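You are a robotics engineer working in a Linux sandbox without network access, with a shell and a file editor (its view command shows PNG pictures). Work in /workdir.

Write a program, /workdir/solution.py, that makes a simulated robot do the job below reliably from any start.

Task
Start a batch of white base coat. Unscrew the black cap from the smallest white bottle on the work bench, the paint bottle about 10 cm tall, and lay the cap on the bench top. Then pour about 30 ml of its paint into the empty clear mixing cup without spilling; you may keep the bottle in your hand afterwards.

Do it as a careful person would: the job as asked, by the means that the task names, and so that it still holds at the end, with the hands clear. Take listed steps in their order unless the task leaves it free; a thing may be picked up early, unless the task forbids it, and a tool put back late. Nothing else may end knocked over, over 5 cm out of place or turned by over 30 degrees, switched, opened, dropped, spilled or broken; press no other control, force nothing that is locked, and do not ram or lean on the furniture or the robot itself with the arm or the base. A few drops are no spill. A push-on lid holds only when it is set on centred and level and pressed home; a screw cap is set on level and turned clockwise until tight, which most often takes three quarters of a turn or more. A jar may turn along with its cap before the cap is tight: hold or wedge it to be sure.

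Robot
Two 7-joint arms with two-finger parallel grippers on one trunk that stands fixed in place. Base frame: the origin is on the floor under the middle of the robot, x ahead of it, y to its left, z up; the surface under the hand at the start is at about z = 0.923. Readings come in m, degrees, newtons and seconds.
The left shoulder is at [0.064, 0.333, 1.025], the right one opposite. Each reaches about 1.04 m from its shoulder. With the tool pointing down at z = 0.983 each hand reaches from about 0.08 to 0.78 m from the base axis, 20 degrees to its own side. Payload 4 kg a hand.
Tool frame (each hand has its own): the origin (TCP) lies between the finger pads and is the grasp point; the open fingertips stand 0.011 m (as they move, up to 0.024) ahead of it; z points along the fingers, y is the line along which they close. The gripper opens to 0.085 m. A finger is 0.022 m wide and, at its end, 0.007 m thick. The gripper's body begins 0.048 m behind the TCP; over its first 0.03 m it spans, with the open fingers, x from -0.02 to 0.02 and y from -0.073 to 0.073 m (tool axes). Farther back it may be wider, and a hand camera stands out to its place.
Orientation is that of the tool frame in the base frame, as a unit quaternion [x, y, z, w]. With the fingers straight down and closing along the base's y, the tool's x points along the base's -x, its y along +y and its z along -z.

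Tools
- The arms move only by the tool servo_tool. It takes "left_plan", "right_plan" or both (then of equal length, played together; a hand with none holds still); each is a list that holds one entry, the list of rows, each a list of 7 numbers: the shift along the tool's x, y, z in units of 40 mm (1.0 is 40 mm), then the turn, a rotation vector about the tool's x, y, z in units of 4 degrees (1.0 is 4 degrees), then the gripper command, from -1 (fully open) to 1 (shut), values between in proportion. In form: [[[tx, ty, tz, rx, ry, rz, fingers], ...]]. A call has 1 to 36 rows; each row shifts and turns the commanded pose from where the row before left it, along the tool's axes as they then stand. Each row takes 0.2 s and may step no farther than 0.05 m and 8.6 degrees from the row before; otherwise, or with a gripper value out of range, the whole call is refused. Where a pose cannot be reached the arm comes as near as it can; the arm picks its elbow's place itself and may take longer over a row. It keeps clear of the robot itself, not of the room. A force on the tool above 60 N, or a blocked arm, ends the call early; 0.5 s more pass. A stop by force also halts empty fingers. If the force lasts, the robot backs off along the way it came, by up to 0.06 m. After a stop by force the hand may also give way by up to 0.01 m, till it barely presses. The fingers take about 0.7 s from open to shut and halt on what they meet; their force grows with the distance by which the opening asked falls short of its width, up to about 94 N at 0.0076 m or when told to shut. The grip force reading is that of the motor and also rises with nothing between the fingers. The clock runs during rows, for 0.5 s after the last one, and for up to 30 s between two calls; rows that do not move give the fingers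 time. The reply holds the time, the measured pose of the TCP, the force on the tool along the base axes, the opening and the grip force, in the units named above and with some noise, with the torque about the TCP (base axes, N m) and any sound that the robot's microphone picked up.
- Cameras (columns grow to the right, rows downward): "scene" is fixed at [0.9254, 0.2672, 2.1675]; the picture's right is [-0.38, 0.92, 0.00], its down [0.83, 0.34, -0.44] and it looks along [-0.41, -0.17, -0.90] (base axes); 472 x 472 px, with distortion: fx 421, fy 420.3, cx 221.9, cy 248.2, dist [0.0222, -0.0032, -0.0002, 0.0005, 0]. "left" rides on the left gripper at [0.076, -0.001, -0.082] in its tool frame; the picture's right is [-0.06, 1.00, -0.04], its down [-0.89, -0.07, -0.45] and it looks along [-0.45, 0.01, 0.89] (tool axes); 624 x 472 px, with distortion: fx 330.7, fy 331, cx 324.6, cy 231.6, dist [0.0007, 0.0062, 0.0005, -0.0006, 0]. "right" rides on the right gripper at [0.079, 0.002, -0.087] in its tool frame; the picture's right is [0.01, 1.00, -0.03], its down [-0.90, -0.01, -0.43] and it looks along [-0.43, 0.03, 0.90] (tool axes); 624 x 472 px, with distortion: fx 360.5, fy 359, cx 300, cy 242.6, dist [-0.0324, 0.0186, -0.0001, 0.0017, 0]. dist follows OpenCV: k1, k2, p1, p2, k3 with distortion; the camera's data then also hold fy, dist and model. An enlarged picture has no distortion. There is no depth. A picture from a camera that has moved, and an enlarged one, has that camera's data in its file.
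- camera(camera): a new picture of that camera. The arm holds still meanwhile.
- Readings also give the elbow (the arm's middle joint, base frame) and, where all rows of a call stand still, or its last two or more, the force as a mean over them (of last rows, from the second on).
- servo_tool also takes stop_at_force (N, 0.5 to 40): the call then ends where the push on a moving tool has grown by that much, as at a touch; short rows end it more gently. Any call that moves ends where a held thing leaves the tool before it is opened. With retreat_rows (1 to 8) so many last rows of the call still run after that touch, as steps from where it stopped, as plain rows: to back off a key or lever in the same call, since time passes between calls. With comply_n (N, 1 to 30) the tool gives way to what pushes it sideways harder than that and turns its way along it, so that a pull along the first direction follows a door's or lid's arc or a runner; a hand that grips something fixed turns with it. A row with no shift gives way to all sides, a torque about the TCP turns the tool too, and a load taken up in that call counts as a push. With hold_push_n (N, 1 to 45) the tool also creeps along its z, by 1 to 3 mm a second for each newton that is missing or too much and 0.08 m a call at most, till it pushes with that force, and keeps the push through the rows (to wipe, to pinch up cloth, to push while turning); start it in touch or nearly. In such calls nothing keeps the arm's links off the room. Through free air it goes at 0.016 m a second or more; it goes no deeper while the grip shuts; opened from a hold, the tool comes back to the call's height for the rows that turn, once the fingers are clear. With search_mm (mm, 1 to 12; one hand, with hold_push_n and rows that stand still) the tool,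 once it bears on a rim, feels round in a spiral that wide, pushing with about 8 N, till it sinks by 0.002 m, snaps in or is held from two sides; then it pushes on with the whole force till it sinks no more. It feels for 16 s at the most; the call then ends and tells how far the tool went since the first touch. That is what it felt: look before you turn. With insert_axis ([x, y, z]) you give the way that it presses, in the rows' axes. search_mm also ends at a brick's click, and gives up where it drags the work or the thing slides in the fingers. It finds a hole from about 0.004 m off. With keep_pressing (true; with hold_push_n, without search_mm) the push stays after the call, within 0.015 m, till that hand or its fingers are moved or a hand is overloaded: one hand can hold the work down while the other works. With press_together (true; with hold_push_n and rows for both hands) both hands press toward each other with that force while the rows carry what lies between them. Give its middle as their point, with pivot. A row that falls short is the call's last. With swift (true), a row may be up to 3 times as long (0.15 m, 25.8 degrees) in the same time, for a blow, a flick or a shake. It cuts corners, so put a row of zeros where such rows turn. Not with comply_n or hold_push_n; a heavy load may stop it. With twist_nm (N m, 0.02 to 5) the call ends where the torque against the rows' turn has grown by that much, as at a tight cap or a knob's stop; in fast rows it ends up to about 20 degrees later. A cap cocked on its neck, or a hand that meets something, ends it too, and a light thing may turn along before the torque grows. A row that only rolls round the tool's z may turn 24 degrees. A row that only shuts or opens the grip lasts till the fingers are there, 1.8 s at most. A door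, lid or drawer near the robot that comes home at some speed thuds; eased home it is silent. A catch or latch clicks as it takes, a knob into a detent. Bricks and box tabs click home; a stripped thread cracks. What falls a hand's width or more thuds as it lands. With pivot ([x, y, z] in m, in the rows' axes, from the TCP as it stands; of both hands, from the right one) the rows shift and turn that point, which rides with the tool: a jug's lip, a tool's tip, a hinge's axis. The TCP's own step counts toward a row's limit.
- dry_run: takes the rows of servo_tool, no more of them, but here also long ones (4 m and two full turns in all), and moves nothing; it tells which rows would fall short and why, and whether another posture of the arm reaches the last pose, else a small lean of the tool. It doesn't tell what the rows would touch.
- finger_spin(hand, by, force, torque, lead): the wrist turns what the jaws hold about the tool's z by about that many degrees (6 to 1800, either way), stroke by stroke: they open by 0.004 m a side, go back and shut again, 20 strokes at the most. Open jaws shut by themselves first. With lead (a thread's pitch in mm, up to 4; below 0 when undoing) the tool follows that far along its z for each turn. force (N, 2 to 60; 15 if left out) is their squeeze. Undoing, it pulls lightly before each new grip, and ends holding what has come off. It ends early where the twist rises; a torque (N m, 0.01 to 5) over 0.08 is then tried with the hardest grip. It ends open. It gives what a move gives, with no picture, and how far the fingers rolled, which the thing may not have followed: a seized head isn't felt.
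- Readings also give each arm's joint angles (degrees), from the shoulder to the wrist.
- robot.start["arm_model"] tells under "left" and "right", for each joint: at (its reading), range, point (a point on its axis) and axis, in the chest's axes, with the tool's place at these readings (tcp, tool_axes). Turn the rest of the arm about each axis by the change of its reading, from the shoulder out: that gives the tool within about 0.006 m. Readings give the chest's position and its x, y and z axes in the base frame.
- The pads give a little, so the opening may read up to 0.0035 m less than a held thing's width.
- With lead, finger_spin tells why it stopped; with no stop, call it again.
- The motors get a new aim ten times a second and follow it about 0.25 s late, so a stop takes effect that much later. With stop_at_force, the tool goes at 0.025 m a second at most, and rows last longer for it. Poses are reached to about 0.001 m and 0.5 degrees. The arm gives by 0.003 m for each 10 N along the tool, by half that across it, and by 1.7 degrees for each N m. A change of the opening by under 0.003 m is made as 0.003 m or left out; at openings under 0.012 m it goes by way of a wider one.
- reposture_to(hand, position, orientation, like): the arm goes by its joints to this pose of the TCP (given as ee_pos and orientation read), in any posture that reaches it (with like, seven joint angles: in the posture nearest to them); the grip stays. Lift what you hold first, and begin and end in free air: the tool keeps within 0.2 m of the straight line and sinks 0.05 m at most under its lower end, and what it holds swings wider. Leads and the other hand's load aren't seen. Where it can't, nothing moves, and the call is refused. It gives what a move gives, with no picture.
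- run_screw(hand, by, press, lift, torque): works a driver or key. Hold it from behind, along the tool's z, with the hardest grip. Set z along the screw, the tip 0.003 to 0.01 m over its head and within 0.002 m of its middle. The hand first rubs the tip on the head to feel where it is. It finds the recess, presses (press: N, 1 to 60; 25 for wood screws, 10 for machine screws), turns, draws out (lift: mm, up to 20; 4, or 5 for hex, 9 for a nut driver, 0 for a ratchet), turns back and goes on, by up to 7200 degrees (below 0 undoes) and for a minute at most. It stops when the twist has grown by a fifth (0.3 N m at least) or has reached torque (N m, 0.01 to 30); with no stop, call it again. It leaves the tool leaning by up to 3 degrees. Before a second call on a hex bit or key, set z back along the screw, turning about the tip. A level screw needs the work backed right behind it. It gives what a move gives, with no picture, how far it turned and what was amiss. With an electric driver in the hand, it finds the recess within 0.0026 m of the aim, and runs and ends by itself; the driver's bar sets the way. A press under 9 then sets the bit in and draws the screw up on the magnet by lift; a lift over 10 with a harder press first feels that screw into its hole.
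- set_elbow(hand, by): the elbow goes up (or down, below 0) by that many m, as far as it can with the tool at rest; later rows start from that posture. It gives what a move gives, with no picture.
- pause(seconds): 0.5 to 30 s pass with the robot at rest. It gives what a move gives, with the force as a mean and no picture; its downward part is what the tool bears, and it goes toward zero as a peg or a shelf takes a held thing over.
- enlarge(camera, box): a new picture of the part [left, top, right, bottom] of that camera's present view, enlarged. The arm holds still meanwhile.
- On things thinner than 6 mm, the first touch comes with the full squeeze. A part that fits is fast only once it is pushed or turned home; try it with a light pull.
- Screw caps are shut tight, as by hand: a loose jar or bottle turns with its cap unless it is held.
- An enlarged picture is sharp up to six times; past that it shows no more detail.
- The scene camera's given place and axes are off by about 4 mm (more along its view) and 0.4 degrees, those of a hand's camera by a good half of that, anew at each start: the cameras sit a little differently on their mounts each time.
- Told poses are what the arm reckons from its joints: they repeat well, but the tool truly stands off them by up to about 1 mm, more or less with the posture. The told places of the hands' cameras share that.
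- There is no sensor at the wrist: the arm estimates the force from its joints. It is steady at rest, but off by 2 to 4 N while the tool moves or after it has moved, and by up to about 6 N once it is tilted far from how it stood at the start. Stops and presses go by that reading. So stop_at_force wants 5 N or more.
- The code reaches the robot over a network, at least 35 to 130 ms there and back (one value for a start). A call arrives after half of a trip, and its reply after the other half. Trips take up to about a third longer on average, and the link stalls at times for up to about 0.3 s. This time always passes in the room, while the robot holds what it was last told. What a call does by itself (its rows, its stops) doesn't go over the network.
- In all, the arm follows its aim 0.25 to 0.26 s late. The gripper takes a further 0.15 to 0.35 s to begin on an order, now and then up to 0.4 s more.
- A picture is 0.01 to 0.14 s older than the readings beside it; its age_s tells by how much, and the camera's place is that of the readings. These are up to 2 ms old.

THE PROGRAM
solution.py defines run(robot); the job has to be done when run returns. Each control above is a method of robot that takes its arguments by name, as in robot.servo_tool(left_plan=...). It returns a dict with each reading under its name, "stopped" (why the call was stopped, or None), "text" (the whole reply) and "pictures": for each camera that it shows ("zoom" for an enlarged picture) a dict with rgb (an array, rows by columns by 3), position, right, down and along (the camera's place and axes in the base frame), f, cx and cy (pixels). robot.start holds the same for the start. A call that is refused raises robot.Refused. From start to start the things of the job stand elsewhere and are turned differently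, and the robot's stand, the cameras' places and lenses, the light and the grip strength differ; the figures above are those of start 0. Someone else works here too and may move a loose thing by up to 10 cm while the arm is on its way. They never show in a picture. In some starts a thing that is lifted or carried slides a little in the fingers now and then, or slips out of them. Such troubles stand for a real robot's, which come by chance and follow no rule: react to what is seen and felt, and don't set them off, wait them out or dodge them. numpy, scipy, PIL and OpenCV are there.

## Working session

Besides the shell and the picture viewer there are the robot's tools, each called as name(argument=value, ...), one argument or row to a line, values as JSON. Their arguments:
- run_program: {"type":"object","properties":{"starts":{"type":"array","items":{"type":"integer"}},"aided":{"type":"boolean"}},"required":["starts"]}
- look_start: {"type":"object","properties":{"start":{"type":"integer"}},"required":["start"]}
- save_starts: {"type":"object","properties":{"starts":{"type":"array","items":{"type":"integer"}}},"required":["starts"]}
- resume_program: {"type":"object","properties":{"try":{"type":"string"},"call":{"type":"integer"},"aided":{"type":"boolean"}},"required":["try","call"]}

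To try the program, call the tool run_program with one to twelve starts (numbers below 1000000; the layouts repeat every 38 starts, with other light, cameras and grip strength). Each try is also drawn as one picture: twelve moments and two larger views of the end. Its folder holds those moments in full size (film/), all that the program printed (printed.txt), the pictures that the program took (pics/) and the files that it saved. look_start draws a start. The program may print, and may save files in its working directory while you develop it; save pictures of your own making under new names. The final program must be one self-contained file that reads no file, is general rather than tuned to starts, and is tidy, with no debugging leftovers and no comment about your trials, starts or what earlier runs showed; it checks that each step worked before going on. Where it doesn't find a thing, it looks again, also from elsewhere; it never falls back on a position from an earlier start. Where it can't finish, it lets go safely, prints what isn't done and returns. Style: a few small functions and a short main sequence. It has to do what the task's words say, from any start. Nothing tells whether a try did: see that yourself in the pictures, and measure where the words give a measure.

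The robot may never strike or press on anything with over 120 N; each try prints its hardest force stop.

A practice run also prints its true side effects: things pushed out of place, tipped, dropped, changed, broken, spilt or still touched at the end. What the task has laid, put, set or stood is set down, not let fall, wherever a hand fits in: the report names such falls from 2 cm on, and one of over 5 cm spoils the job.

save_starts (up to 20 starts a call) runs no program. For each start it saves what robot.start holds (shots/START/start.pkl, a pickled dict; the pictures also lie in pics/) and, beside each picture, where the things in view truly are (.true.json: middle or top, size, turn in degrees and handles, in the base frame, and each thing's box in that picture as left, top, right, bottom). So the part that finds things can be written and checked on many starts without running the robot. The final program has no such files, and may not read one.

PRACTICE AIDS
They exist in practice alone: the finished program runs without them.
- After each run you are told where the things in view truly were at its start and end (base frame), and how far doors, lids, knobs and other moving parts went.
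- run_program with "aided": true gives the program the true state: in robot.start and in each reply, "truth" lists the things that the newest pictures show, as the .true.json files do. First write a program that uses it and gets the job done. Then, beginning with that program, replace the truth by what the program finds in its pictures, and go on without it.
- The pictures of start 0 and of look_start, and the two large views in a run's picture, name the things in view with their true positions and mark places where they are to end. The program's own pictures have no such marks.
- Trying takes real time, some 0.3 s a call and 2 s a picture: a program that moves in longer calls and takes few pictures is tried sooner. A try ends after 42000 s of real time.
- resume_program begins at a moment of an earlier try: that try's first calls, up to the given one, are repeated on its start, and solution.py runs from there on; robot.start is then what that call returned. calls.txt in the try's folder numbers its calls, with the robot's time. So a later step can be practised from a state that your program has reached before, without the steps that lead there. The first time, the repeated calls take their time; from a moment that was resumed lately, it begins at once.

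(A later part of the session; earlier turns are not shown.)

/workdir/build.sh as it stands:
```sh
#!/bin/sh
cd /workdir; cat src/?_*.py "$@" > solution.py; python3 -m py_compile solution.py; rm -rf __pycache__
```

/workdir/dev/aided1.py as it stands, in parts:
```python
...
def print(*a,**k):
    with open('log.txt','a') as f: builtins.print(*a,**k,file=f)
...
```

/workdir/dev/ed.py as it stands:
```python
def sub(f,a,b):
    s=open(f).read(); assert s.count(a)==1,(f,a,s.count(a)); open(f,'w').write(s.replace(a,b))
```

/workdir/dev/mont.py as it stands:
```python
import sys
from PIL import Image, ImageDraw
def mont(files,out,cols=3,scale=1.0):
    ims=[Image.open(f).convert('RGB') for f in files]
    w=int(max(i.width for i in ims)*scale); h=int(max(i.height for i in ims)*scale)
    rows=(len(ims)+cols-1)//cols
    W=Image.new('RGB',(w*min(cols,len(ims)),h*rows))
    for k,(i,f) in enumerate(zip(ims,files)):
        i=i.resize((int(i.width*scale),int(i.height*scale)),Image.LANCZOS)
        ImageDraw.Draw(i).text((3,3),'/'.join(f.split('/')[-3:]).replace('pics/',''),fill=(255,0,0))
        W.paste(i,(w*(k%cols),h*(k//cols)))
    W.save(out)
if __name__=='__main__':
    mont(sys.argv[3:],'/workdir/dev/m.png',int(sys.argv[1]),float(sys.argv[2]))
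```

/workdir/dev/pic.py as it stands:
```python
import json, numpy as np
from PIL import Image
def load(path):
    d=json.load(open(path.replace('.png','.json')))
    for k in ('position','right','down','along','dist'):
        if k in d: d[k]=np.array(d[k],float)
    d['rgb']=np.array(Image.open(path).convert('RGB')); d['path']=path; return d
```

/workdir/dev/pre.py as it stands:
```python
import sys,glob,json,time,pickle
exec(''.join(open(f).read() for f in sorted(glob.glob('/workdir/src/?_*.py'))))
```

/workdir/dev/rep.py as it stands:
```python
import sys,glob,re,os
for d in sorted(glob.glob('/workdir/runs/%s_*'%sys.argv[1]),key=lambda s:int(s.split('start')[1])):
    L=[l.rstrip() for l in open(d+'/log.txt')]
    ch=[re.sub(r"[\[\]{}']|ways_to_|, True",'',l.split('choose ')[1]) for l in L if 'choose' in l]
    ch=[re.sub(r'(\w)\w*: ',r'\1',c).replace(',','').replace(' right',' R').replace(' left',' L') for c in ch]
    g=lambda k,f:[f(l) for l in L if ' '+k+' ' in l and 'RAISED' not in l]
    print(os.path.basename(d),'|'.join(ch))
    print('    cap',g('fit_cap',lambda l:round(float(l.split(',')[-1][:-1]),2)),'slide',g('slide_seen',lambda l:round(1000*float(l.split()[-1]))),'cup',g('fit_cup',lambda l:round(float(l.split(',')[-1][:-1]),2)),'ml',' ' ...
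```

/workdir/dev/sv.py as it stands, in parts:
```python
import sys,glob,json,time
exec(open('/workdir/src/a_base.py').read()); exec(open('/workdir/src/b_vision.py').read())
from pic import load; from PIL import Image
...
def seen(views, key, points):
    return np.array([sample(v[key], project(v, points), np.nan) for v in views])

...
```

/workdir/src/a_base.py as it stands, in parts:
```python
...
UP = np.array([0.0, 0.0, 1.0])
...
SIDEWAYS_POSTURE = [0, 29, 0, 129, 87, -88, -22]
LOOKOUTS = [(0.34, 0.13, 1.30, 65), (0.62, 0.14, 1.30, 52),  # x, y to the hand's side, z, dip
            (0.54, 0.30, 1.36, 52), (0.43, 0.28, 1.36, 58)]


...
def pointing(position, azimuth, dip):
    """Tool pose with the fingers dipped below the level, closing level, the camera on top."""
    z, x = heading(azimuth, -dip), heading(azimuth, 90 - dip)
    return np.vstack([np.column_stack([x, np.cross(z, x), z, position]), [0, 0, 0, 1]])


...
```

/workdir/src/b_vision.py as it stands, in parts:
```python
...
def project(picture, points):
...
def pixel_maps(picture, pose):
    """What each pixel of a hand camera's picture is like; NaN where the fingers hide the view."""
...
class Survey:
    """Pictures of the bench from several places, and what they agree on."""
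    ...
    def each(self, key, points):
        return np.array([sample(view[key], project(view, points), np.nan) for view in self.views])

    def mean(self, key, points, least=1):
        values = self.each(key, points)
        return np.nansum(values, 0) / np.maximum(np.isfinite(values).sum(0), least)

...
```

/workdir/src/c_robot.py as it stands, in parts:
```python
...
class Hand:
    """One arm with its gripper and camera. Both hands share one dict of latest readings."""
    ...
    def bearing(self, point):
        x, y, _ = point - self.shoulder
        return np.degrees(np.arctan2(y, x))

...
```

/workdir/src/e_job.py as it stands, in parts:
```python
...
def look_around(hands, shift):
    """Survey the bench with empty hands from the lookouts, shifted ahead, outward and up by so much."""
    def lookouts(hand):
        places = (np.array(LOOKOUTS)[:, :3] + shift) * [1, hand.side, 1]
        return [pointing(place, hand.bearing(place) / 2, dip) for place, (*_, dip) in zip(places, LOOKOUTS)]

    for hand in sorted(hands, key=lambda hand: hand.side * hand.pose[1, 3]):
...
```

```bash
cd /workdir && python3 dev/rep.py 013 | cut -c1-230; grep -v truth runs/013_start48/log.txt | sed -n '/unscrew/,$p' | cut -c1-200; grep -E "capped| bottle " runs/013_start49/log.txt;  grep -v truth runs/013_start42/log.txt | grep -B2 -A1 "left the tool" | cut -c1-220
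```

```text
013_start38 take R d75 y0 0.055|set_down R y-80 0.028|pour L y20 s-30 0.034|watch R y40 s0 d0.31 0.066
    cap [1.0, 0.98, 0.99] slide [7, 0] cup [0.87] ml 0 0 0 0 0 0 0 5 10 14 18 24 27 28 29 29 
013_start39 take R d75 y0 0.141|set_down R y20 0.039|pour L y40 s-70 0.021|watch R y10 s22 d0.31 0.028
    cap [0.99, 0.97, 0.97] slide [7, -2] cup [0.76] ml 0 0 0 0 0 0 0 0 7 11 14 21 25 28 29 
013_start40 take L d60 y60 0.037|set_down L y-30 0.034 False|pour R y0 s50 0.019|pour R y-20 s50 0.019|pour R y20 s-50 0.019|watch L y-5 s0 d0.31 0.034
    cap [1.0, 1.0, 0.96] slide [6, 0] cup [0.94] ml 0 0 0 0 0 0 0 4 9 14 18 24 26 28 28 30 
013_start41 take L d75 y0 0.058|set_down L y20 0.053|pour R y20 s-15 0.031|watch L y40 s0 d0.31 0.066
    cap [1.0, 0.99, 0.94] slide [7, -1] cup [0.96] ml 0 0 0 0 0 0 0 0 0 10 12 18 23 25 26 28 29 
013_start42 take R d60 y0 0.151|take R d60 y0 0.149|set_down R y-80 0.02 False|pour L y40 s0 0.028|watch R y40 s0 d0.31 0.066
    cap [1.0, 1.0, 1.0, 1.0, 1.0] slide [8, -1] cup [0.89] ml 13 13 13 13 13 13 14 10 11 18 23 27 27 28 28 29 30 
013_start43 take R d75 y0 0.221|set_down R y20 0.042|pour L y60 s-15 0.029|watch R y40 s0 d0.31 0.066
    cap [0.99, 0.98, 0.98] slide [6, 0] cup [0.79] ml 0 0 0 0 0 0 13 0 5 11 16 20 23 24 26 27 28 29 
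013_start44 take R d75 y0 0.079|set_down R y20 0.029|pour L y40 s-30 0.03|watch R y40 s0 d0.31 0.066
    cap [1.0, 0.94, 0.98] slide [8, -3] cup [0.82] ml 0 0 0 13 0 0 8 12 18 22 25 26 29 29 
013_start45 take R d75 y0 0.149|set_down R y20 0.04|pour L y60 s-15 0.031|watch R y40 s0 d0.31 0.066
    cap [1.0, 1.0, 0.98] slide [9, -2] cup [0.88] ml 14 14 14 13 14 13 13 15 9 8 12 18 23 26 26 29 30 
013_start46 take R d75 y0 0.262|set_down R y20 0.029|pour L y20 s0 0.028|watch R y40 s0 d0.31 0.065
    cap [1.0, 1.0, 0.97] slide [8, -3] cup [0.88] ml 0 0 0 0 0 13 13 4 10 16 19 18 23 26 27 29 30 
013_start48 take L d60 y0 0.05|take L d75 y0 0.028|set_down L y20 0.058|pour R y60 s-50 0.027|watch L y40 s0 d0.38 0.031
    cap [1.0, 1.0, 1.0, 1.0, 0.94] slide [7, 0] cup [] ml  
013_start49 take L d90 y0 0.012 False
    cap [0.91, 0.99] slide [23, 5, 8, 9, 3] cup [] ml  ["180.0 unscrew RAISED Failed('the left hand did not arrive (out of reach)')"]
013_start50 take R d60 y-30 0.031|set_down R y20 0.042|pour L y20 s-15 0.025|watch R y40 s0 d0.31 0.064
    cap [1.0, 1.0, 0.99] slide [7, -1] cup [0.89] ml 0 0 0 0 0 13 0 7 13 15 21 24 25 27 28 29 29 
191.5 unscrew None
194.1     servo_tool right [ 0.44   -0.1912  1.0662] tilt 0.1 gap 0.0333 [-54  51 -46 111 126 -73 -40] elbow 1.2941 
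194.1 choose ways_to_set_down left [{'yaw': 20}, 0.058, True]
196.7     servo_tool left [ 0.4397 -0.0398  0.9561] tilt 89.5 gap 0.0244 [ 40  34  -7  76   5  70 -28] elbow 1.374 
199.8     servo_tool left [ 0.4407 -0.0396  0.9369] tilt 90.0 gap 0.0244 [ 40  35  -7  78   5  67 -28] elbow 1.368 stopped in row 13 (left hand): the force on the tool changed by as much as was asked;
201.3     servo_tool left [ 0.4407 -0.0396  0.9369] tilt 90.0 gap 0.0479 [ 40  35  -7  78   5  67 -28] elbow 1.368 
202.5     servo_tool left [ 0.4395 -0.0395  0.9981] tilt 89.2 gap 0.0479 [ 40  32  -8  72   4  76 -27] elbow 1.382 
202.5 set_down [ 0.4407 -0.0395  0.9122]
202.5 fit_cap (array([ 0.4409, -0.0396,  0.9211]), 0.9444444444444444)
207.0     servo_tool left [0.4801 0.3302 1.2422] tilt 60.5 gap 0.0479 [13 -6 12 83  2 73 -1] elbow 1.4439 
209.7     servo_tool right [ 0.4393 -0.1901  1.2282] tilt 0.3 gap 0.0333 [-60  33 -54 102 118 -86 -60] elbow 1.3809 
209.7 choose ways_to_pour right [{'yaw': 60, 'swing': -50}, 0.027, True]
209.7 choose ways_to_watch left [{'yaw': 40, 'squint': 0, 'distance': 0.38}, 0.031, True]
214.0     servo_tool left [0.5601 0.3274 1.086 ] tilt 25.3 gap 0.0525 [ -7  27  39 106 -79  91 137] elbow 1.3983 
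215.1     servo_tool left [0.575  0.3247 1.0915] tilt 22.8 gap 0.068 [ -6  27  38 106 -82  90 137] elbow 1.3972 stopped in row 2 (left hand): the force on the tool passed its limit at 61 N (the readin
217.3     servo_tool left [0.5756 0.3251 1.0915] tilt 22.5 gap 0.0851 [ -7  27  38 107 -83  90 137] elbow 1.3969 
219.8     servo_tool left [0.54   0.377  1.2458] tilt 22.8 gap 0.0851 [-13  18  41  87 -76 103 113] elbow 1.423 
223.1     servo_tool left [0.4802 0.3308 1.242 ] tilt 59.7 gap 0.0851 [ 6 -6  5 84  1 72 -1] elbow 1.4432 
223.1 meeting_place [0.46   0.     1.1337]
225.7     servo_tool right [0.4599 0.0004 1.0717] tilt 0.0 gap 0.0333 [-30  52 -52 114 102 -53 -29] elbow 1.2879 
229.1     servo_tool left [0.4603 0.0116 1.2236] tilt 88.3 gap 0.0851 [ 35  33 -11  28   7 118 -41] elbow 1.3778 
229.8     servo_tool left [0.46   0.0098 1.2222] tilt 88.4 gap 0.0851 [ 39  33   0  28   0 117 -39] elbow 1.379 
38.2 capped_things [[0.532, 0.328, 1.144], [0.566, 0.12, 1.112], [0.627, 0.375, 1.04], [0.403, -0.073, 1.024]]
38.2 bottle [0.6171 0.3688 0.9305]
62.7 close_in (array([ 0.7298, -0.0641,  1.0177]), 60)
64.6     servo_tool right [ 0.7217 -0.0676  1.0327] tilt 60.1 gap 0.0245 [17 37 -9 65  8 49 -4] elbow 1.3619 
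66.2     servo_tool right [ 0.6931 -0.0789  1.0871] tilt 60.1 gap 0.0 [ 16  31 -10  65   7  55  -4] elbow 1.386 stopped in row 5 (right hand): the held thing left the tool; the commanded pose is now the measured one
68.1     servo_tool right [ 0.6933 -0.0786  1.087 ] tilt 60.1 gap 0.085 [ 16  31 -10  65   7  54  -4] elbow 1.386 
```

```bash
cd /workdir && grep -E "capped| bottle " runs/013_start48/log.txt; ls runs/013_start49/pics | grep png | head -14 | tr '\n' ' '; python3 dev/mont.py 4 0.5 $(ls runs/013_start49/pics/0[12]*.png | head -8); cat dev/t_cap3.py | head -20
```

```text
39.0 capped_things [[0.577, 0.146, 1.104], [0.667, 0.38, 1.032], [0.403, -0.207, 1.024]]
39.0 bottle [ 0.4034 -0.2068  0.9165]
101.2 capped_things [[0.277, -0.003, 1.152], [0.575, 0.147, 1.104], [0.664, 0.382, 1.032], [0.388, -0.188, 1.024]]
101.2 bottle [ 0.388  -0.19    0.9065]
000_left.png 000_right.png 000_scene.png 010_left.png 012_left.png 015_left.png 017_left.png 019_right.png 022_right.png 024_right.png 026_right.png 031_left.png 034_left.png 043_right.png import sys,glob,json,time,pickle
exec(open('/workdir/dev/pre.py').read())
from pic import load
np.set_printoptions(precision=1,suppress=True,linewidth=170,legacy='1.25')
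def pics(d):
    fs=[f for f in sorted(glob.glob(d+'/pics/*.png')) if '/000_' not in f and 'zoom' not in f]; out=[]
    for f,(n,P,e,pos) in zip(fs,pickle.load(open(d+'/poses.pkl','rb'))):
        p=load(f); p['position']=pos; p['P']=P; out.append(p)
    return out
if __name__=='__main__':
  rng=np.random.default_rng(0)
  for d,ks,M in (('010_start14',(8,9),[0.484, 0.157, 1.004]),('010_start14',(12,17,18),[0.441, 0.099, 0.92]),('010_start2',(8,9),[0.636, 0.061, 1.012]),('010_start2',(12,),[0.5, 0.06, 0.929])):
    V=pics('/workdir/runs/'+d); M=np.array(M)
    for k in ks:
        r=[fit_cap(V[k],M+rng.normal(size=3)*[.003,.003,.008]) for i in range(8)]
        print(d,k,(r[0][0]-M)*1000,np.array([np.linalg.norm(a-M)*1000 for a,q in r]),[round(q,2) for a,q in r])
```

View /workdir/dev/m.png

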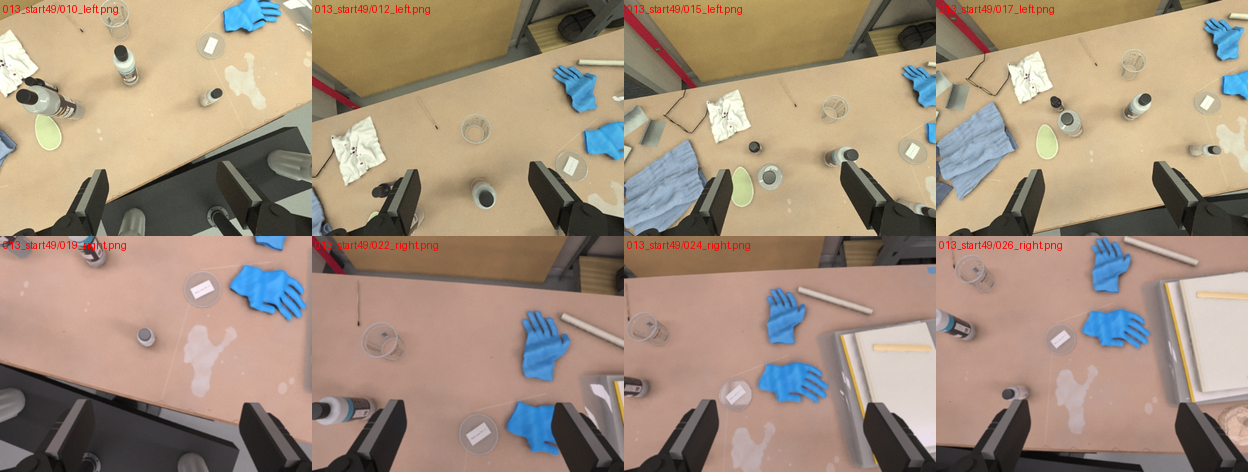

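```bash
cd /workdir && cat > dev/svdata.py <<'E'
import sys,os; sys.path.insert(0,'/workdir/dev')
exec(open('/workdir/dev/pre.py').read())
from pic import load
np.set_printoptions(precision=3,suppress=True,linewidth=170,legacy='1.25')
def pics(d):
    fs=[f for f in sorted(glob.glob(d+'/pics/*.png')) if '/000_' not in f and 'zoom' not in f]; out=[]
    for f,(n,P,e,pos) in zip(fs,pickle.load(open(d+'/poses.pkl','rb'))):
        p=load(f); p['position']=pos; p['P']=P; out.append(p)
    return out
def survey(d,n=8):
    V=pics(d)[:n]; T={k:np.array(v['centre']) for k,v in json.load(open(d+'/seen.json')).items() if 'centre' in v}
    return Survey([{**p,**pixel_maps(p,p['P'])} for p in V]),T
E
cat > dev/t_crop.py <<'E'
from svdata import *
rows=[]
for d in sys.argv[2:]:
    S,T=survey('/workdir/runs/'+d)
    for name in sys.argv[1].split(','):
        c=[v for k,v in T.items() if k.startswith(name)][0]; row=[]
        for v in S.views:
            u=project(v,c+0.04*UP); im=cv2.getRectSubPix(v['rgb'],(130,130),tuple(map(float,u))) if 0<u[0]<624 and 0<u[1]<472 else np.zeros((130,130,3),np.uint8)
            row.append(im)
        rows.append(np.hstack(row))
cv2.imwrite('/workdir/dev/m.png',np.vstack(rows)[...,::-1])
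E
cd dev; python3 t_crop.py reducer 013_start48 013_start39 013_start41 013_start46 013_start50; python3 - <<'E'
import json
j=json.load(open('/workdir/runs/013_start48/seen.json'))
for k in j:
    if 'bottle' in k: print(j[k])
import glob
for g in glob.glob('/workdir/shots/0/pics/*scene*.true.json'):
    J=json.load(open(g)); J=J if isinstance(J,list) else J['things']
    print([(t['centre'],t['size']) for t in J if t['name']=='bottle cap'])
E
```

```text
{'name': 'white paint bottle', 'centre': [0.402, -0.209, 0.96], 'size': [0.036, 0.036, 0.097], 'yaw': 111.0, 'tilt': 0, 'foot_top_z': [0.912, 1.009]}
{'name': 'bottle cap', 'centre': [0.402, -0.209, 1.004], 'size': [0.025, 0.025, 0.017], 'yaw': 111.0, 'tilt': 0, 'foot_top_z': [0.995, 1.012]}
{'name': 'gloss clear bottle', 'centre': [0.576, 0.146, 0.995], 'size': [0.051, 0.051, 0.166], 'yaw': -81.0, 'tilt': 0, 'foot_top_z': [0.912, 1.078]}
{'name': 'reducer bottle', 'centre': [0.573, 0.346, 1.013], 'size': [0.062, 0.062, 0.203], 'yaw': -46.0, 'tilt': 0, 'foot_top_z': [0.912, 1.115]}
{'name': 'candy paint bottle', 'centre': [0.663, 0.381, 0.96], 'size': [0.036, 0.036, 0.097], 'yaw': -165.0, 'tilt': 0, 'foot_top_z': [0.912, 1.009]}
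[([0.422, -0.179, 1.015], [0.025, 0.025, 0.017]), ([0.544, 0.173, 1.082], [0.029, 0.029, 0.021]), ([0.537, 0.386, 1.119], [0.029, 0.029, 0.021])]
```

View /workdir/dev/m.png

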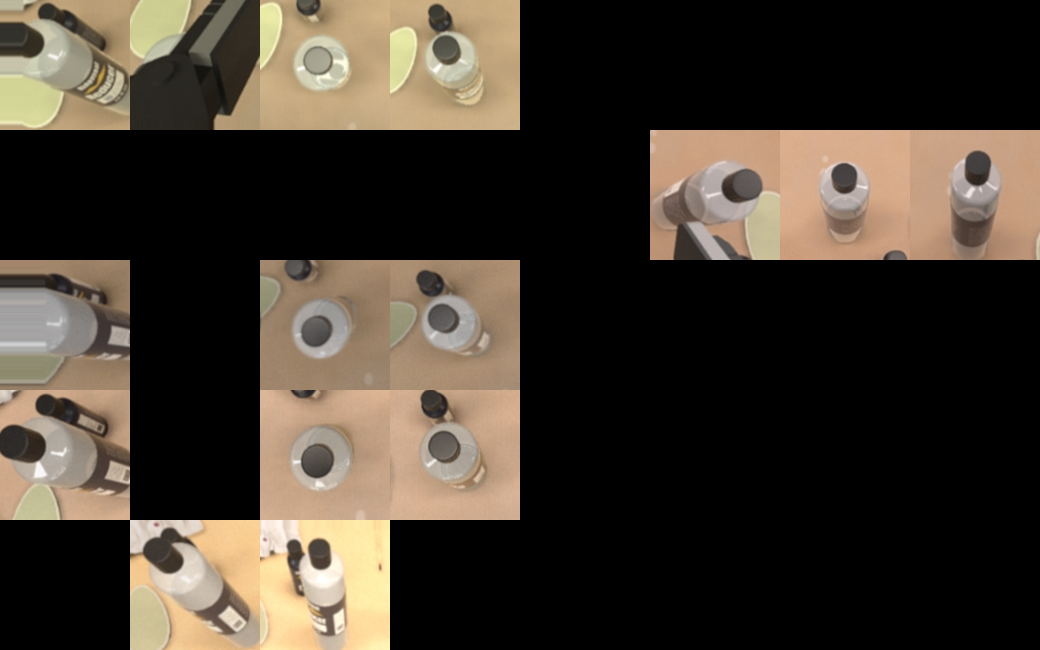

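```bash
cd /workdir && grep -v truth runs/013_start48/log.txt | grep -B3 -A0 "left the tool" | cut -c1-200; python3 - <<'E'
exec(open('dev/ed.py').read())
sub('src/a_base.py','''LOOKOUTS = [(0.34, 0.13, 1.30, 65), (0.62, 0.14, 1.30, 52),  # x, y to the hand's side, z, dip
            (0.54, 0.30, 1.36, 52), (0.43, 0.28, 1.36, 58)]
''','''LOOKOUTS = np.array([  # x, y, z, azimuth and dip of the left hand; mirrored for the right
    (0.34, 0.13, 1.30, -18, 65), (0.50, 0.12, 1.30, -35, 42), (0.64, 0.12, 1.30, -12, 50),
    (0.60, 0.17, 1.30, 30, 44), (0.42, 0.20, 1.32, 30, 52), (0.43, 0.30, 1.36, -4, 58),
    (0.53, 0.44, 1.32, -30, 52)])
''')
sub('src/e_job.py','''        places = (np.array(LOOKOUTS)[:, :3] + shift) * [1, hand.side, 1]
        return [pointing(place, hand.bearing(place) / 2, dip) for place, (*_, dip) in zip(places, LOOKOUTS)]
''','''        mirrored = (LOOKOUTS + [*shift, 0, 0]) * [1, hand.side, 1, hand.side, 1]
        return [pointing(place, azimuth, dip) for *place, azimuth, dip in mirrored]
''')
E
cat > dev/only_survey.py <<'E'

def run(robot):
    readings = dict(robot.start)
    look_around([Hand(robot, name, readings) for name in ("left", "right")], [0,0,0])
E
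./build.sh dev/harness.py dev/only_survey.py
```

```text
63.3     servo_tool left [ 0.3977 -0.202   1.0177] tilt 60.2 gap 0.0851 [ 39  29 -28  85  22  40 -16] elbow 1.395 
63.3 close_in (array([ 0.402 , -0.2088,  1.0037]), 60)
65.4     servo_tool left [ 0.3973 -0.2027  1.0175] tilt 60.2 gap 0.0244 [ 40  29 -28  85  22  40 -16] elbow 1.3948 
67.0     servo_tool left [ 0.3789 -0.1728  1.078 ] tilt 60.2 gap 0.0 [ 36  22 -31  84  18  48 -13] elbow 1.4159 stopped in row 5 (left hand): the held thing left the tool; the commanded pose is now th
```

run_program(
  starts=[48,49,13,50,53,54,55,56,57,77,78,80],
  aided=true,
)

```text
start 48: the program ran to its end; ended at 51 s after 34 calls; force stops 0; side effects: none; picture: runs/014_start48/film.png
truly, at the start (base frame, m): white paint bottle middle [0.402, -0.209, 0.96], turned 111.0 degrees; work bench top top [0.603, 0.113, 0.912], turned -94.0 degrees; mixing cup middle [0.676, 0.098, 0.953], turned -124.0 degrees; bottle cap middle [0.402, -0.209, 1.004], turned 111.0 degrees; bottle cap middle [0.576, 0.146, 1.071], turned -81.0 degrees; gloss clear bottle middle [0.576, 0.146, 0.995], turned -81.0 degrees; bottle cap middle [0.573, 0.346, 1.108], turned -46.0 degrees; nitrile glove middle [0.567, -0.302, 0.923]; reducer bottle middle [0.573, 0.346, 1.013], turned -46.0 degrees; paper slip middle [0.544, -0.144, 0.915], its own corners [[0.517, -0.131, 0.914], [0.548, -0.173, 0.914], [0.571, -0.156, 0.914], [0.54, -0.114, 0.914]], 100% lying open; cup lid middle [0.544, -0.144, 0.915], turned -94.0 degrees; tracing pad middle [0.525, -0.576, 0.949], turned -86.0 degrees; plastic bag middle [0.296, -0.636, 0.946]; sketch pad middle [0.532, -0.586, 0.96], turned -87.0 degrees; wrapped panel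 pack middle [0.524, -0.572, 0.929], turned -87.0 degrees
truly, at the end (base frame, m): white paint bottle middle [0.402, -0.209, 0.96], turned 111.0 degrees; work bench top top [0.603, 0.113, 0.912], turned -94.0 degrees; mixing cup middle [0.676, 0.098, 0.953], turned -124.0 degrees; bottle cap middle [0.573, 0.346, 1.108], turned -46.0 degrees; reducer bottle middle [0.573, 0.346, 1.013], turned -46.0 degrees; bottle cap middle [0.663, 0.381, 1.004], turned -165.0 degrees; bottle cap middle [0.576, 0.146, 1.071], turned -81.0 degrees; sketch pad middle [0.532, -0.586, 0.96], turned -87.0 degrees; stir stick middle [0.617, -0.595, 0.969], turned -97.0 degrees; tracing pad middle [0.525, -0.576, 0.949], turned -86.0 degrees; candy paint bottle middle [0.663, 0.381, 0.96], turned -165.0 degrees; bottle cap middle [0.402, -0.209, 1.004], turned 111.0 degrees; wrapped panel pack middle [0.524, -0.572, 0.929], turned -87.0 degrees; sanding pad middle [0.62, 0.474, 0.914], turned -27.0 degrees; nitrile glove middle [0.567, -0.302, 0.923]; gloss clear bottle middle [0.576, 0.146, 0.995], turned -81.0 degrees

start 49: the program ran to its end; ended at 51 s after 34 calls; force stops 0; side effects: none; picture: runs/014_start49/film.png
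truly, at the start (base frame, m): white paint bottle middle [0.406, -0.072, 0.967], turned -107.0 degrees; work bench top top [0.589, 0.099, 0.919], turned -86.0 degrees; mixing cup middle [0.727, 0.095, 0.96], turned 54.0 degrees; bottle cap middle [0.406, -0.072, 1.011], turned -107.0 degrees; bottle cap middle [0.566, 0.121, 1.078], turned -99.0 degrees; bottle cap middle [0.534, 0.328, 1.115], turned -75.0 degrees; gloss clear bottle middle [0.566, 0.121, 1.002], turned -99.0 degrees; reducer bottle middle [0.534, 0.328, 1.02], turned -75.0 degrees; paper slip middle [0.565, -0.163, 0.922], its own corners [[0.537, -0.154, 0.921], [0.573, -0.191, 0.921], [0.593, -0.172, 0.921], [0.557, -0.134, 0.921]], 100% lying open; cup lid middle [0.565, -0.163, 0.922], turned -86.0 degrees; bottle cap middle [0.623, 0.374, 1.011], turned -90.0 degrees; nitrile glove middle [0.609, -0.317, 0.93]; candy paint bottle middle [0.623, 0.374, 0.967], turned -90.0 degrees
truly, at the end (base frame, m): white paint bottle middle [0.406, -0.072, 0.967], turned -107.0 degrees; work bench top top [0.589, 0.099, 0.919], turned -86.0 degrees; mixing cup middle [0.727, 0.095, 0.96], turned 54.0 degrees; bottle cap middle [0.534, 0.328, 1.115], turned -75.0 degrees; bottle cap middle [0.623, 0.374, 1.011], turned -90.0 degrees; reducer bottle middle [0.534, 0.328, 1.02], turned -75.0 degrees; candy paint bottle middle [0.623, 0.374, 0.967], turned -90.0 degrees; sketch pad middle [0.614, -0.6, 0.967], turned -79.0 degrees; sanding pad middle [0.506, 0.436, 0.921], turned 3.0 degrees; tracing pad middle [0.606, -0.589, 0.956], turned -77.0 degrees; bottle cap middle [0.566, 0.121, 1.078], turned -99.0 degrees; stir stick middle [0.703, -0.595, 0.977], turned -89.0 degrees; nitrile glove middle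 [0.609, -0.317, 0.93]; wrapped panel pack middle [0.603, -0.59, 0.936], turned -80.0 degrees

start 13: the program ran to its end; ended at 50 s after 34 calls; force stops 0; side effects: none; picture: runs/014_start13/film.png
truly, at the start (base frame, m): white paint bottle middle [0.75, -0.106, 0.959], turned 180.0 degrees; work bench top top [0.927, 0.164, 0.911], turned -87.0 degrees; mixing cup middle [0.719, 0.087, 0.952], turned 146.0 degrees
truly, at the end (base frame, m): white paint bottle middle [0.75, -0.106, 0.959], turned 180.0 degrees; work bench top top [0.927, 0.164, 0.911], turned -87.0 degrees; mixing cup middle [0.719, 0.087, 0.952], turned 146.0 degrees; bottle cap middle [0.899, 0.396, 1.107], turned -141.0 degrees; plastic bag middle [0.707, -0.614, 0.945]

start 50: the program ran to its end; ended at 51 s after 34 calls; force stops 0; side effects: none; picture: runs/014_start50/film.png
truly, at the start (base frame, m): white paint bottle middle [0.702, -0.012, 0.966], turned 33.0 degrees; work bench top top [0.908, 0.069, 0.918], turned -96.0 degrees; mixing cup middle [0.614, 0.048, 0.959], turned -34.0 degrees; bottle cap middle [0.702, -0.012, 1.01], turned 33.0 degrees
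truly, at the end (base frame, m): white paint bottle middle [0.702, -0.012, 0.966], turned 33.0 degrees; work bench top top [0.908, 0.069, 0.918], turned -96.0 degrees; mixing cup middle [0.614, 0.048, 0.959], turned -34.0 degrees; plastic bag middle [0.563, -0.663, 0.952]; bottle cap middle [0.89, 0.302, 1.114], turned -148.0 degrees

start 53: the program ran to its end; ended at 53 s after 34 calls; force stops 0; side effects: none; picture: runs/014_start53/film.png
truly, at the start (base frame, m): white paint bottle middle [0.431, 0.127, 0.96], turned 60.0 degrees; work bench top top [0.571, 0.114, 0.912], turned -96.0 degrees; mixing cup middle [0.742, 0.107, 0.953], turned -140.0 degrees; bottle cap middle [0.431, 0.127, 1.004], turned 60.0 degrees; bottle cap middle [0.524, 0.14, 1.071], turned -116.0 degrees; bottle cap middle [0.558, 0.351, 1.108], turned -117.0 degrees; paper slip middle [0.503, -0.14, 0.915], its own corners [[0.477, -0.126, 0.914], [0.506, -0.169, 0.914], [0.529, -0.153, 0.914], [0.5, -0.11, 0.914]], 100% lying open; cup lid middle [0.503, -0.14, 0.915], turned -96.0 degrees; gloss clear bottle middle [0.524, 0.14, 0.995], turned -116.0 degrees; reducer bottle middle [0.558, 0.351, 1.013], turned -117.0 degrees; nitrile glove middle [0.52, -0.299, 0.923]; bottle cap middle [0.657, 0.376, 1.004], turned -148.0 degrees
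truly, at the end (base frame, m): white paint bottle middle [0.431, 0.127, 0.96], turned 60.0 degrees; work bench top top [0.571, 0.114, 0.912], turned -96.0 degrees; mixing cup middle [0.742, 0.107, 0.953], turned -140.0 degrees; bottle cap middle [0.558, 0.351, 1.108], turned -117.0 degrees; reducer bottle middle [0.558, 0.351, 1.013], turned -117.0 degrees; bottle cap middle [0.657, 0.376, 1.004], turned -148.0 degrees; stir stick middle [0.552, -0.59, 0.967], turned -99.0 degrees; bottle cap middle [0.524, 0.14, 1.071], turned -116.0 degrees; sketch pad middle [0.475, -0.578, 0.959], turned -89.0 degrees; candy paint bottle middle [0.657, 0.376, 0.96], turned -148.0 degrees; tracing pad middle [0.47, -0.567, 0.948], turned -87.0 degrees; sanding pad middle [0.608, 0.478, 0.914], turned -91.0 degrees; wrapped panel pack middle [0.467, -0.567, 0.929], turned -90.0 degrees; nitrile glove middle [0.52, -0.299, 0.923]; gloss clear bottle middle [0.524, 0.14, 0.995], turned -116.0 degrees

start 54: the program ran to its end; ended at 52 s after 34 calls; force stops 0; side effects: none; picture: runs/014_start54/film.png
truly, at the start (base frame, m): white paint bottle middle [0.389, 0.105, 0.969], turned -46.0 degrees; work bench top top [0.546, -0.057, 0.92], turned 96.0 degrees; mixing cup middle [0.716, -0.092, 0.961], turned -94.0 degrees; bottle cap middle [0.389, 0.105, 1.012], turned -46.0 degrees; bottle cap middle [0.575, -0.072, 1.079], turned 112.0 degrees; gloss clear bottle middle [0.575, -0.072, 1.003], turned 112.0 degrees; bottle cap middle [0.601, -0.296, 1.116], turned 153.0 degrees; nitrile glove middle [0.318, 0.319, 0.932]; cotton swab middle [0.396, -0.266, 0.922], turned 156.0 degrees; bottle cap middle [0.523, -0.332, 1.012], turned 94.0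 degrees; reducer bottle middle [0.601, -0.296, 1.022], turned 153.0 degrees; paper slip middle [0.56, 0.206, 0.923], its own corners [[0.588, 0.198, 0.922], [0.551, 0.234, 0.922], [0.531, 0.214, 0.922], [0.569, 0.178, 0.922]], 100% lying open; cup lid middle [0.56, 0.206, 0.923], turned 96.0 degrees; candy paint bottle middle [0.523, -0.332, 0.969], turned 94.0 degrees; nitrile glove middle [0.51, 0.358, 0.931]; masking film roll middle [0.255, 0.469, 0.93], turned 164.0 degrees
truly, at the end (base frame, m): white paint bottle middle [0.389, 0.105, 0.969], turned -46.0 degrees; work bench top top [0.546, -0.057, 0.92], turned 96.0 degrees; mixing cup middle [0.716, -0.092, 0.961], turned -94.0 degrees; bottle cap middle [0.601, -0.296, 1.116], turned 153.0 degrees; bottle cap middle [0.523, -0.332, 1.012], turned 94.0 degrees; reducer bottle middle [0.601, -0.296, 1.022], turned 153.0 degrees; candy paint bottle middle [0.523, -0.332, 0.969], turned 94.0 degrees; nitrile glove middle [0.51, 0.358, 0.931]; sanding pad middle [0.575, -0.459, 0.922], turned -165.0 degrees; sketch pad middle [0.496, 0.647, 0.966], turned 102.0 degrees; stir stick middle [0.418, 0.642, 0.974], turned 92.0 degrees; tracing pad middle [0.503, 0.64, 0.956], turned 103.0 degrees; paper towel middle [0.373, -0.445, 0.931], its own corners [[0.48, -0.487, 0.928], [0.429, -0.355, 0.924], [0.266, -0.398, 0.921], [0.323, -0.539, 0.925]], 82% lying open; right glasses arm middle [0.385, -0.542, 0.927], turned to -0.0 degrees (shut 84.0, open 0.0); wrapped panel pack middle [0.506, 0.631, 0.937], turned 102.0 degrees; bottle cap middle [0.575, -0.072, 1.079], turned 112.0 degrees
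truly, parts that move: right glasses arm turns from 84 (shut) to 0 (open) degrees: -0 at the start, -0 to -0 on the way, -0 at the end

start 55: the program ran to its end; ended at 51 s after 34 calls; force stops 0; side effects: none; picture: runs/014_start55/film.png
truly, at the start (base frame, m): white paint bottle middle [0.366, -0.123, 0.978], turned -50.0 degrees; work bench top top [0.586, 0.112, 0.93], turned -91.0 degrees; mixing cup middle [0.361, -0.028, 0.971], turned -29.0 degrees; bottle cap middle [0.55, 0.142, 1.089], turned -149.0 degrees; bottle cap middle [0.366, -0.123, 1.022], turned -50.0 degrees; gloss clear bottle middle [0.55, 0.142, 1.013], turned -149.0 degrees; nitrile glove middle [0.567, -0.304, 0.941]; paper slip middle [0.537, -0.146, 0.933], its own corners [[0.51, -0.135, 0.932], [0.543, -0.175, 0.932], [0.565, -0.157, 0.932], [0.532, -0.117, 0.932]], 100% lying open; cup lid middle [0.537, -0.146, 0.933], turned -91.0 degrees; bottle cap middle [0.556, 0.355, 1.126], turned -123.0 degrees; tracing pad middle [0.538, -0.575, 0.964], turned -82.0 degrees; reducer bottle middle [0.556, 0.355, 1.031], turned -123.0 degrees; sketch pad middle [0.545, -0.586, 0.973], turned -84.0 degrees; plastic bag middle [0.311, -0.649, 0.964]; wrapped panel pack middle [0.535, -0.575, 0.945], turned -85.0 degrees
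truly, at the end (base frame, m): white paint bottle middle [0.366, -0.123, 0.978], turned -50.0 degrees; work bench top top [0.586, 0.112, 0.93], turned -91.0 degrees; mixing cup middle [0.361, -0.028, 0.971], turned -29.0 degrees; bottle cap middle [0.556, 0.355, 1.126], turned -123.0 degrees; reducer bottle middle [0.556, 0.355, 1.031], turned -123.0 degrees; bottle cap middle [0.647, 0.393, 1.022], turned -87.0 degrees; candy paint bottle middle [0.647, 0.393, 0.978], turned -87.0 degrees; sketch pad middle [0.545, -0.586, 0.973], turned -84.0 degrees; bottle cap middle [0.55, 0.142, 1.089], turned -149.0 degrees; tracing pad middle [0.538, -0.575, 0.964], turned -82.0 degrees; stir stick middle [0.626, -0.592, 0.981], turned -94.0 degrees; sanding pad middle [0.602, 0.47, 0.932], turned 10.0 degrees; wrapped panel pack middle [0.535, -0.575, 0.945], turned -85.0 degrees; nitrile glove middle [0.567, -0.304, 0.941]; gloss clear bottle middle [0.55, 0.142, 1.013], turned -149.0 degrees

start 56: the program ran to its end; ended at 52 s after 34 calls; force stops 0; side effects: none; picture: runs/014_start56/film.png
truly, at the start (base frame, m): white paint bottle middle [0.446, -0.19, 0.971], turned -76.0 degrees; work bench top top [0.56, 0.095, 0.923], turned -89.0 degrees; mixing cup middle [0.386, 0.114, 0.964], turned -34.0 degrees; bottle cap middle [0.518, 0.115, 1.082], turned -130.0 degrees; bottle cap middle [0.446, -0.19, 1.015], turned -76.0 degrees; gloss clear bottle middle [0.518, 0.115, 1.006], turned -130.0 degrees; bottle cap middle [0.523, 0.32, 1.119], turned -52.0 degrees; nitrile glove middle [0.558, -0.321, 0.933]; reducer bottle middle [0.523, 0.32, 1.024], turned -52.0 degrees; paper slip middle [0.522, -0.165, 0.926], its own corners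 [[0.494, -0.155, 0.925], [0.529, -0.194, 0.925], [0.55, -0.175, 0.925], [0.516, -0.136, 0.925]], 100% lying open; cup lid middle [0.522, -0.165, 0.926], turned -89.0 degrees; bottle cap middle [0.598, 0.387, 1.015], turned -101.0 degrees; tracing pad middle [0.54, -0.593, 0.96], turned -80.0 degrees; sketch pad middle [0.547, -0.604, 0.971], turned -82.0 degrees
truly, at the end (base frame, m): white paint bottle middle [0.446, -0.19, 0.971], turned -76.0 degrees; work bench top top [0.56, 0.095, 0.923], turned -89.0 degrees; mixing cup middle [0.386, 0.114, 0.964], turned -34.0 degrees; bottle cap middle [0.523, 0.32, 1.119], turned -52.0 degrees; bottle cap middle [0.598, 0.387, 1.015], turned -101.0 degrees; reducer bottle middle [0.523, 0.32, 1.024], turned -52.0 degrees; candy paint bottle middle [0.598, 0.387, 0.971], turned -101.0 degrees; sketch pad middle [0.547, -0.604, 0.971], turned -82.0 degrees; stir stick middle [0.624, -0.606, 0.979], turned -92.0 degrees; tracing pad middle [0.54, -0.593, 0.96], turned -80.0 degrees; sanding pad middle [0.51, 0.451, 0.925], turned -91.0 degrees; bottle cap middle [0.518, 0.115, 1.082], turned -130.0 degrees; bottle cap middle [0.446, -0.19, 1.015], turned -76.0 degrees; nitrile glove middle [0.558, -0.321, 0.933]; wrapped panel pack middle [0.538, -0.593, 0.94], turned -83.0 degrees

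start 57: the program ran to its end; ended at 53 s after 34 calls; force stops 0; side effects: none; picture: runs/014_start57/film.png
truly, at the start (base frame, m): white paint bottle middle [0.587, -0.16, 0.968], turned -117.0 degrees; work bench top top [0.575, 0.058, 0.92], turned -95.0 degrees; mixing cup middle [0.624, 0.078, 0.961], turned 58.0 degrees; bottle cap middle [0.536, 0.076, 1.079], turned -46.0 degrees; gloss clear bottle middle [0.536, 0.076, 1.003], turned -46.0 degrees; bottle cap middle [0.554, 0.288, 1.116], turned -119.0 degrees; reducer bottle middle [0.554, 0.288, 1.021], turned -119.0 degrees; bottle cap middle [0.587, -0.16, 1.012], turned -117.0 degrees; paper slip middle [0.512, -0.197, 0.923], its own corners [[0.485, -0.184, 0.922], [0.515, -0.226, 0.922], [0.538, -0.21, 0.922], [0.508, -0.168, 0.922]], 100% lying open; cup lid middle [0.512, -0.197, 0.923], turned -95.0 degrees; nitrile glove middle [0.532, -0.356, 0.93]; bottle cap middle [0.635, 0.33, 1.012], turned -105.0 degrees; candy paint bottle middle [0.635, 0.33, 0.968], turned -105.0 degrees
truly, at the end (base frame, m): white paint bottle middle [0.587, -0.16, 0.968], turned -117.0 degrees; work bench top top [0.575, 0.058, 0.92], turned -95.0 degrees; mixing cup middle [0.624, 0.078, 0.961], turned 58.0 degrees; bottle cap middle [0.554, 0.288, 1.116], turned -119.0 degrees; bottle cap middle [0.635, 0.33, 1.012], turned -105.0 degrees; reducer bottle middle [0.554, 0.288, 1.021], turned -119.0 degrees; candy paint bottle middle [0.635, 0.33, 0.968], turned -105.0 degrees; nitrile glove middle [0.532, -0.356, 0.93]; sanding pad middle [0.602, 0.432, 0.922], turned -48.0 degrees; stir stick middle [0.575, -0.65, 0.972], turned -98.0 degrees; sketch pad middle [0.491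, -0.641, 0.964], turned -88.0 degrees; tracing pad middle [0.484, -0.631, 0.953], turned -87.0 degrees; bottle cap middle [0.587, -0.16, 1.012], turned -117.0 degrees; wrapped panel pack middle [0.484, -0.625, 0.935], turned -89.0 degrees; bottle cap middle [0.536, 0.076, 1.079], turned -46.0 degrees; nitrile glove middle [0.727, -0.354, 0.931]

start 77: the program ran to its end; ended at 50 s after 34 calls; force stops 0; side effects: none; picture: runs/014_start77/film.png
truly, at the start (base frame, m): white paint bottle middle [0.433, 0.042, 0.971], turned -40.0 degrees; work bench top top [0.648, -0.088, 0.923], turned 94.0 degrees; mixing cup middle [0.817, -0.081, 0.964], turned -95.0 degrees; bottle cap middle [0.433, 0.042, 1.015], turned -40.0 degrees; cotton swab middle [0.416, -0.185, 0.925], turned 165.0 degrees; nitrile glove middle [0.44, 0.299, 0.934]; bottle cap middle [0.681, -0.092, 1.082], turned 108.0 degrees; gloss clear bottle middle [0.681, -0.092, 1.006], turned 108.0 degrees; bottle cap middle [0.697, -0.304, 1.119], turned 58.0 degrees; bottle cap middle [0.618, -0.374, 1.015], turned 78.0 degrees; masking film roll middle [0.384, 0.451, 0.933], turned 162.0 degrees; reducer bottle middle [0.697, -0.304, 1.024], turned 58.0 degrees; paper slip middle [0.675, 0.173, 0.926], its own corners [[0.703, 0.164, 0.925], [0.668, 0.202, 0.925], [0.647, 0.182, 0.925], [0.683, 0.145, 0.925]], 100% lying open; cup lid middle [0.675, 0.173, 0.926], turned 94.0 degrees; nitrile glove middle [0.633, 0.328, 0.934]; candy paint bottle middle [0.618, -0.374, 0.971], turned 78.0 degrees
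truly, at the end (base frame, m): white paint bottle middle [0.433, 0.042, 0.971], turned -40.0 degrees; work bench top top [0.648, -0.088, 0.923], turned 94.0 degrees; mixing cup middle [0.817, -0.081, 0.964], turned -95.0 degrees; bottle cap middle [0.697, -0.304, 1.119], turned 58.0 degrees; bottle cap middle [0.618, -0.374, 1.015], turned 78.0 degrees; candy paint bottle middle [0.618, -0.374, 0.971], turned 78.0 degrees; reducer bottle middle [0.697, -0.304, 1.024], turned 58.0 degrees; stir stick middle [0.55, 0.609, 0.979], turned 90.0 degrees; paper towel middle [0.457, -0.47, 0.934], its own corners [[0.562, -0.516, 0.93], [0.517, -0.382, 0.927], [0.351, -0.418, 0.924], [0.401, -0.562, 0.923]], 82% lying open; sketch pad middle [0.633, 0.611, 0.969], turned 100.0 degrees; tracing pad middle [0.641, 0.602, 0.958], turned 102.0 degrees; masking film roll middle [0.384, 0.451, 0.933], turned 162.0 degrees; nitrile glove middle [0.633, 0.328, 0.934]; right glasses arm middle [0.461, -0.569, 0.929], turned to -0.0 degrees (shut 84.0, open 0.0); nitrile glove middle [0.44, 0.299, 0.934]; sanding pad middle [0.673, -0.456, 0.925], turned 176.0 degrees
truly, parts that move: right glasses arm turns from 84 (shut) to 0 (open) degrees: -0 at the start, -0 to -0 on the way, -0 at the end

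start 78: the program ran to its end; ended at 51 s after 34 calls; force stops 0; side effects: none; picture: runs/014_start78/film.png
truly, at the start (base frame, m): white paint bottle middle [0.636, 0.061, 0.969], turned 167.0 degrees; work bench top top [0.699, 0.154, 0.92], turned -93.0 degrees; mixing cup middle [0.808, -0.044, 0.961], turned 149.0 degrees; bottle cap middle [0.656, 0.165, 1.079], turned -100.0 degrees; bottle cap middle [0.636, 0.061, 1.012], turned 167.0 degrees; gloss clear bottle middle [0.656, 0.165, 1.003], turned -100.0 degrees; paper slip middle [0.641, -0.103, 0.923], its own corners [[0.615, -0.091, 0.922], [0.646, -0.132, 0.922], [0.668, -0.115, 0.922], [0.637, -0.074, 0.922]], 100% lying open; bottle cap middle [0.669, 0.385, 1.116], turned -103.0 degrees; cup lid middle [0.641, -0.103, 0.923], turned -93.0 degrees; nitrile glove middle [0.665, -0.261, 0.931]; reducer bottle middle [0.669, 0.385, 1.022], turned -103.0 degrees
truly, at the end (base frame, m): white paint bottle middle [0.636, 0.061, 0.969], turned 167.0 degrees; work bench top top [0.699, 0.154, 0.92], turned -93.0 degrees; mixing cup middle [0.808, -0.044, 0.961], turned 149.0 degrees; bottle cap middle [0.669, 0.385, 1.116], turned -103.0 degrees; reducer bottle middle [0.669, 0.385, 1.022], turned -103.0 degrees; bottle cap middle [0.76, 0.417, 1.012], turned -118.0 degrees; sketch pad middle [0.631, -0.546, 0.965], turned -87.0 degrees; bottle cap middle [0.656, 0.165, 1.079], turned -100.0 degrees; tracing pad middle [0.625, -0.535, 0.955], turned -85.0 degrees; stir stick middle [0.716, -0.554, 0.974], turned -97.0 degrees; wrapped panel pack middle [0.623, -0.531, 0.936], turned -87.0 degrees; plastic bag middle [0.396, -0.597, 0.954]; sanding pad middle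 [0.65, 0.519, 0.922], turned -39.0 degrees; candy paint bottle middle [0.76, 0.417, 0.969], turned -118.0 degrees; gloss clear bottle middle [0.656, 0.165, 1.003], turned -100.0 degrees; nitrile glove middle [0.665, -0.261, 0.931]

start 80: the program ran to its end; ended at 53 s after 34 calls; force stops 0; side effects: none; picture: runs/014_start80/film.png
truly, at the start (base frame, m): white paint bottle middle [0.73, -0.064, 0.974], turned -25.0 degrees; work bench top top [0.584, 0.114, 0.926], turned -95.0 degrees; mixing cup middle [0.389, -0.029, 0.967], turned 23.0 degrees; bottle cap middle [0.555, 0.146, 1.084], turned -138.0 degrees; gloss clear bottle middle [0.555, 0.146, 1.008], turned -138.0 degrees; bottle cap middle [0.569, 0.341, 1.121], turned -143.0 degrees; paper slip middle [0.519, -0.141, 0.929], its own corners [[0.492, -0.127, 0.928], [0.522, -0.17, 0.928], [0.545, -0.154, 0.928], [0.515, -0.111, 0.928]], 100% lying open; cup lid middle [0.519, -0.141, 0.929], turned -95.0 degrees; nitrile glove middle [0.538, -0.3, 0.936]; reducer bottle middle [0.569, 0.341, 1.027], turned -143.0 degrees
truly, at the end (base frame, m): white paint bottle middle [0.73, -0.064, 0.974], turned -25.0 degrees; work bench top top [0.584, 0.114, 0.926], turned -95.0 degrees; mixing cup middle [0.389, -0.029, 0.967], turned 23.0 degrees; bottle cap middle [0.569, 0.341, 1.121], turned -143.0 degrees; reducer bottle middle [0.569, 0.341, 1.027], turned -143.0 degrees; bottle cap middle [0.663, 0.399, 1.017], turned -132.0 degrees; stir stick middle [0.581, -0.597, 0.983], turned -99.0 degrees; sketch pad middle [0.497, -0.585, 0.974], turned -89.0 degrees; bottle cap middle [0.555, 0.146, 1.084], turned -138.0 degrees; candy paint bottle middle [0.663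, 0.399, 0.974], turned -132.0 degrees; tracing pad middle [0.491, -0.575, 0.964], turned -87.0 degrees; sanding pad middle [0.527, 0.492, 0.927], turned -95.0 degrees; wrapped panel pack middle [0.489, -0.568, 0.943], turned -89.0 degrees; nitrile glove middle [0.538, -0.3, 0.936]; gloss clear bottle middle [0.555, 0.146, 1.008], turned -138.0 degrees
```

```bash
cd /workdir/dev && grep servo_tool ../runs/014_start48/log.txt | sed -n 5,11p | cut -c1-120; cat > t_feat.py <<'E'
from svdata import *
D={}
for d in sorted(glob.glob('/workdir/runs/014_*')):
    D[d.split('start')[1]]=survey(d,14)
pickle.dump({k:(S.views,T) for k,(S,T) in D.items()},open('/tmp/sv14.pkl','wb'))
for k,(S,T) in D.items():
    z=T['white paint bottle'][2]-0.0485; out=[]
    for n,h in (('white paint bottle',0.0915),('candy paint bottle',0.0915),('gloss clear bottle',0.159),('reducer bottle',0.196)):
        c=np.array([[*T[n][:2],z+h]]); L=S.each('light',c)[:,0]; L=L[np.isfinite(L)]
        out.append('%s n%2d dark %.2f max %.2f blob %.2f'%(n[:1],len(L),np.clip((0.75-L)/0.25,0,1).mean(),L.max(),S.mean('blob',c,3)[0]))
    print(k,' | '.join(out))
E
python3 t_feat.py
```

```text
23.6     servo_tool left [0.3408 0.1304 1.2992] tilt 65.3 gap 0.0851 [ 28  -8 -13  71   8  94 -21] elbow 1.4419 
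25.7     servo_tool left [0.5002 0.1197 1.3012] tilt 41.9 gap 0.0851 [ 25  -6   7  84 -14  56  20] elbow 1.4431 
27.7     servo_tool left [0.6395 0.1199 1.2996] tilt 49.8 gap 0.0851 [ 28  17   7  53   5  71 -10] elbow 1.427 
30.2     servo_tool left [0.6006 0.1701 1.3   ] tilt 44.1 gap 0.0851 [ 50  20  22  54  32  84 -57] elbow 1.4202 
32.5     servo_tool left [0.4186 0.1999 1.3201] tilt 51.8 gap 0.0851 [ 63   0  14  68  38 100 -68] elbow 1.4458 
34.6     servo_tool left [0.4317 0.2993 1.3601] tilt 58.4 gap 0.0851 [ 62 -11  39  62  16  95 -12] elbow 1.4388 
36.9     servo_tool left [0.5299 0.4398 1.3205] tilt 52.0 gap 0.0851 [ 98 -26  88  57   9  88  32] elbow 1.4048 Traceback (most recent call last):
  File "/workdir/dev/t_feat.py", line 9, in <module>
    c=np.array([[*T[n][:2],z+h]]); L=S.each('light',c)[:,0]; L=L[np.isfinite(L)]
                  ~^^^
KeyError: 'candy paint bottle'
```

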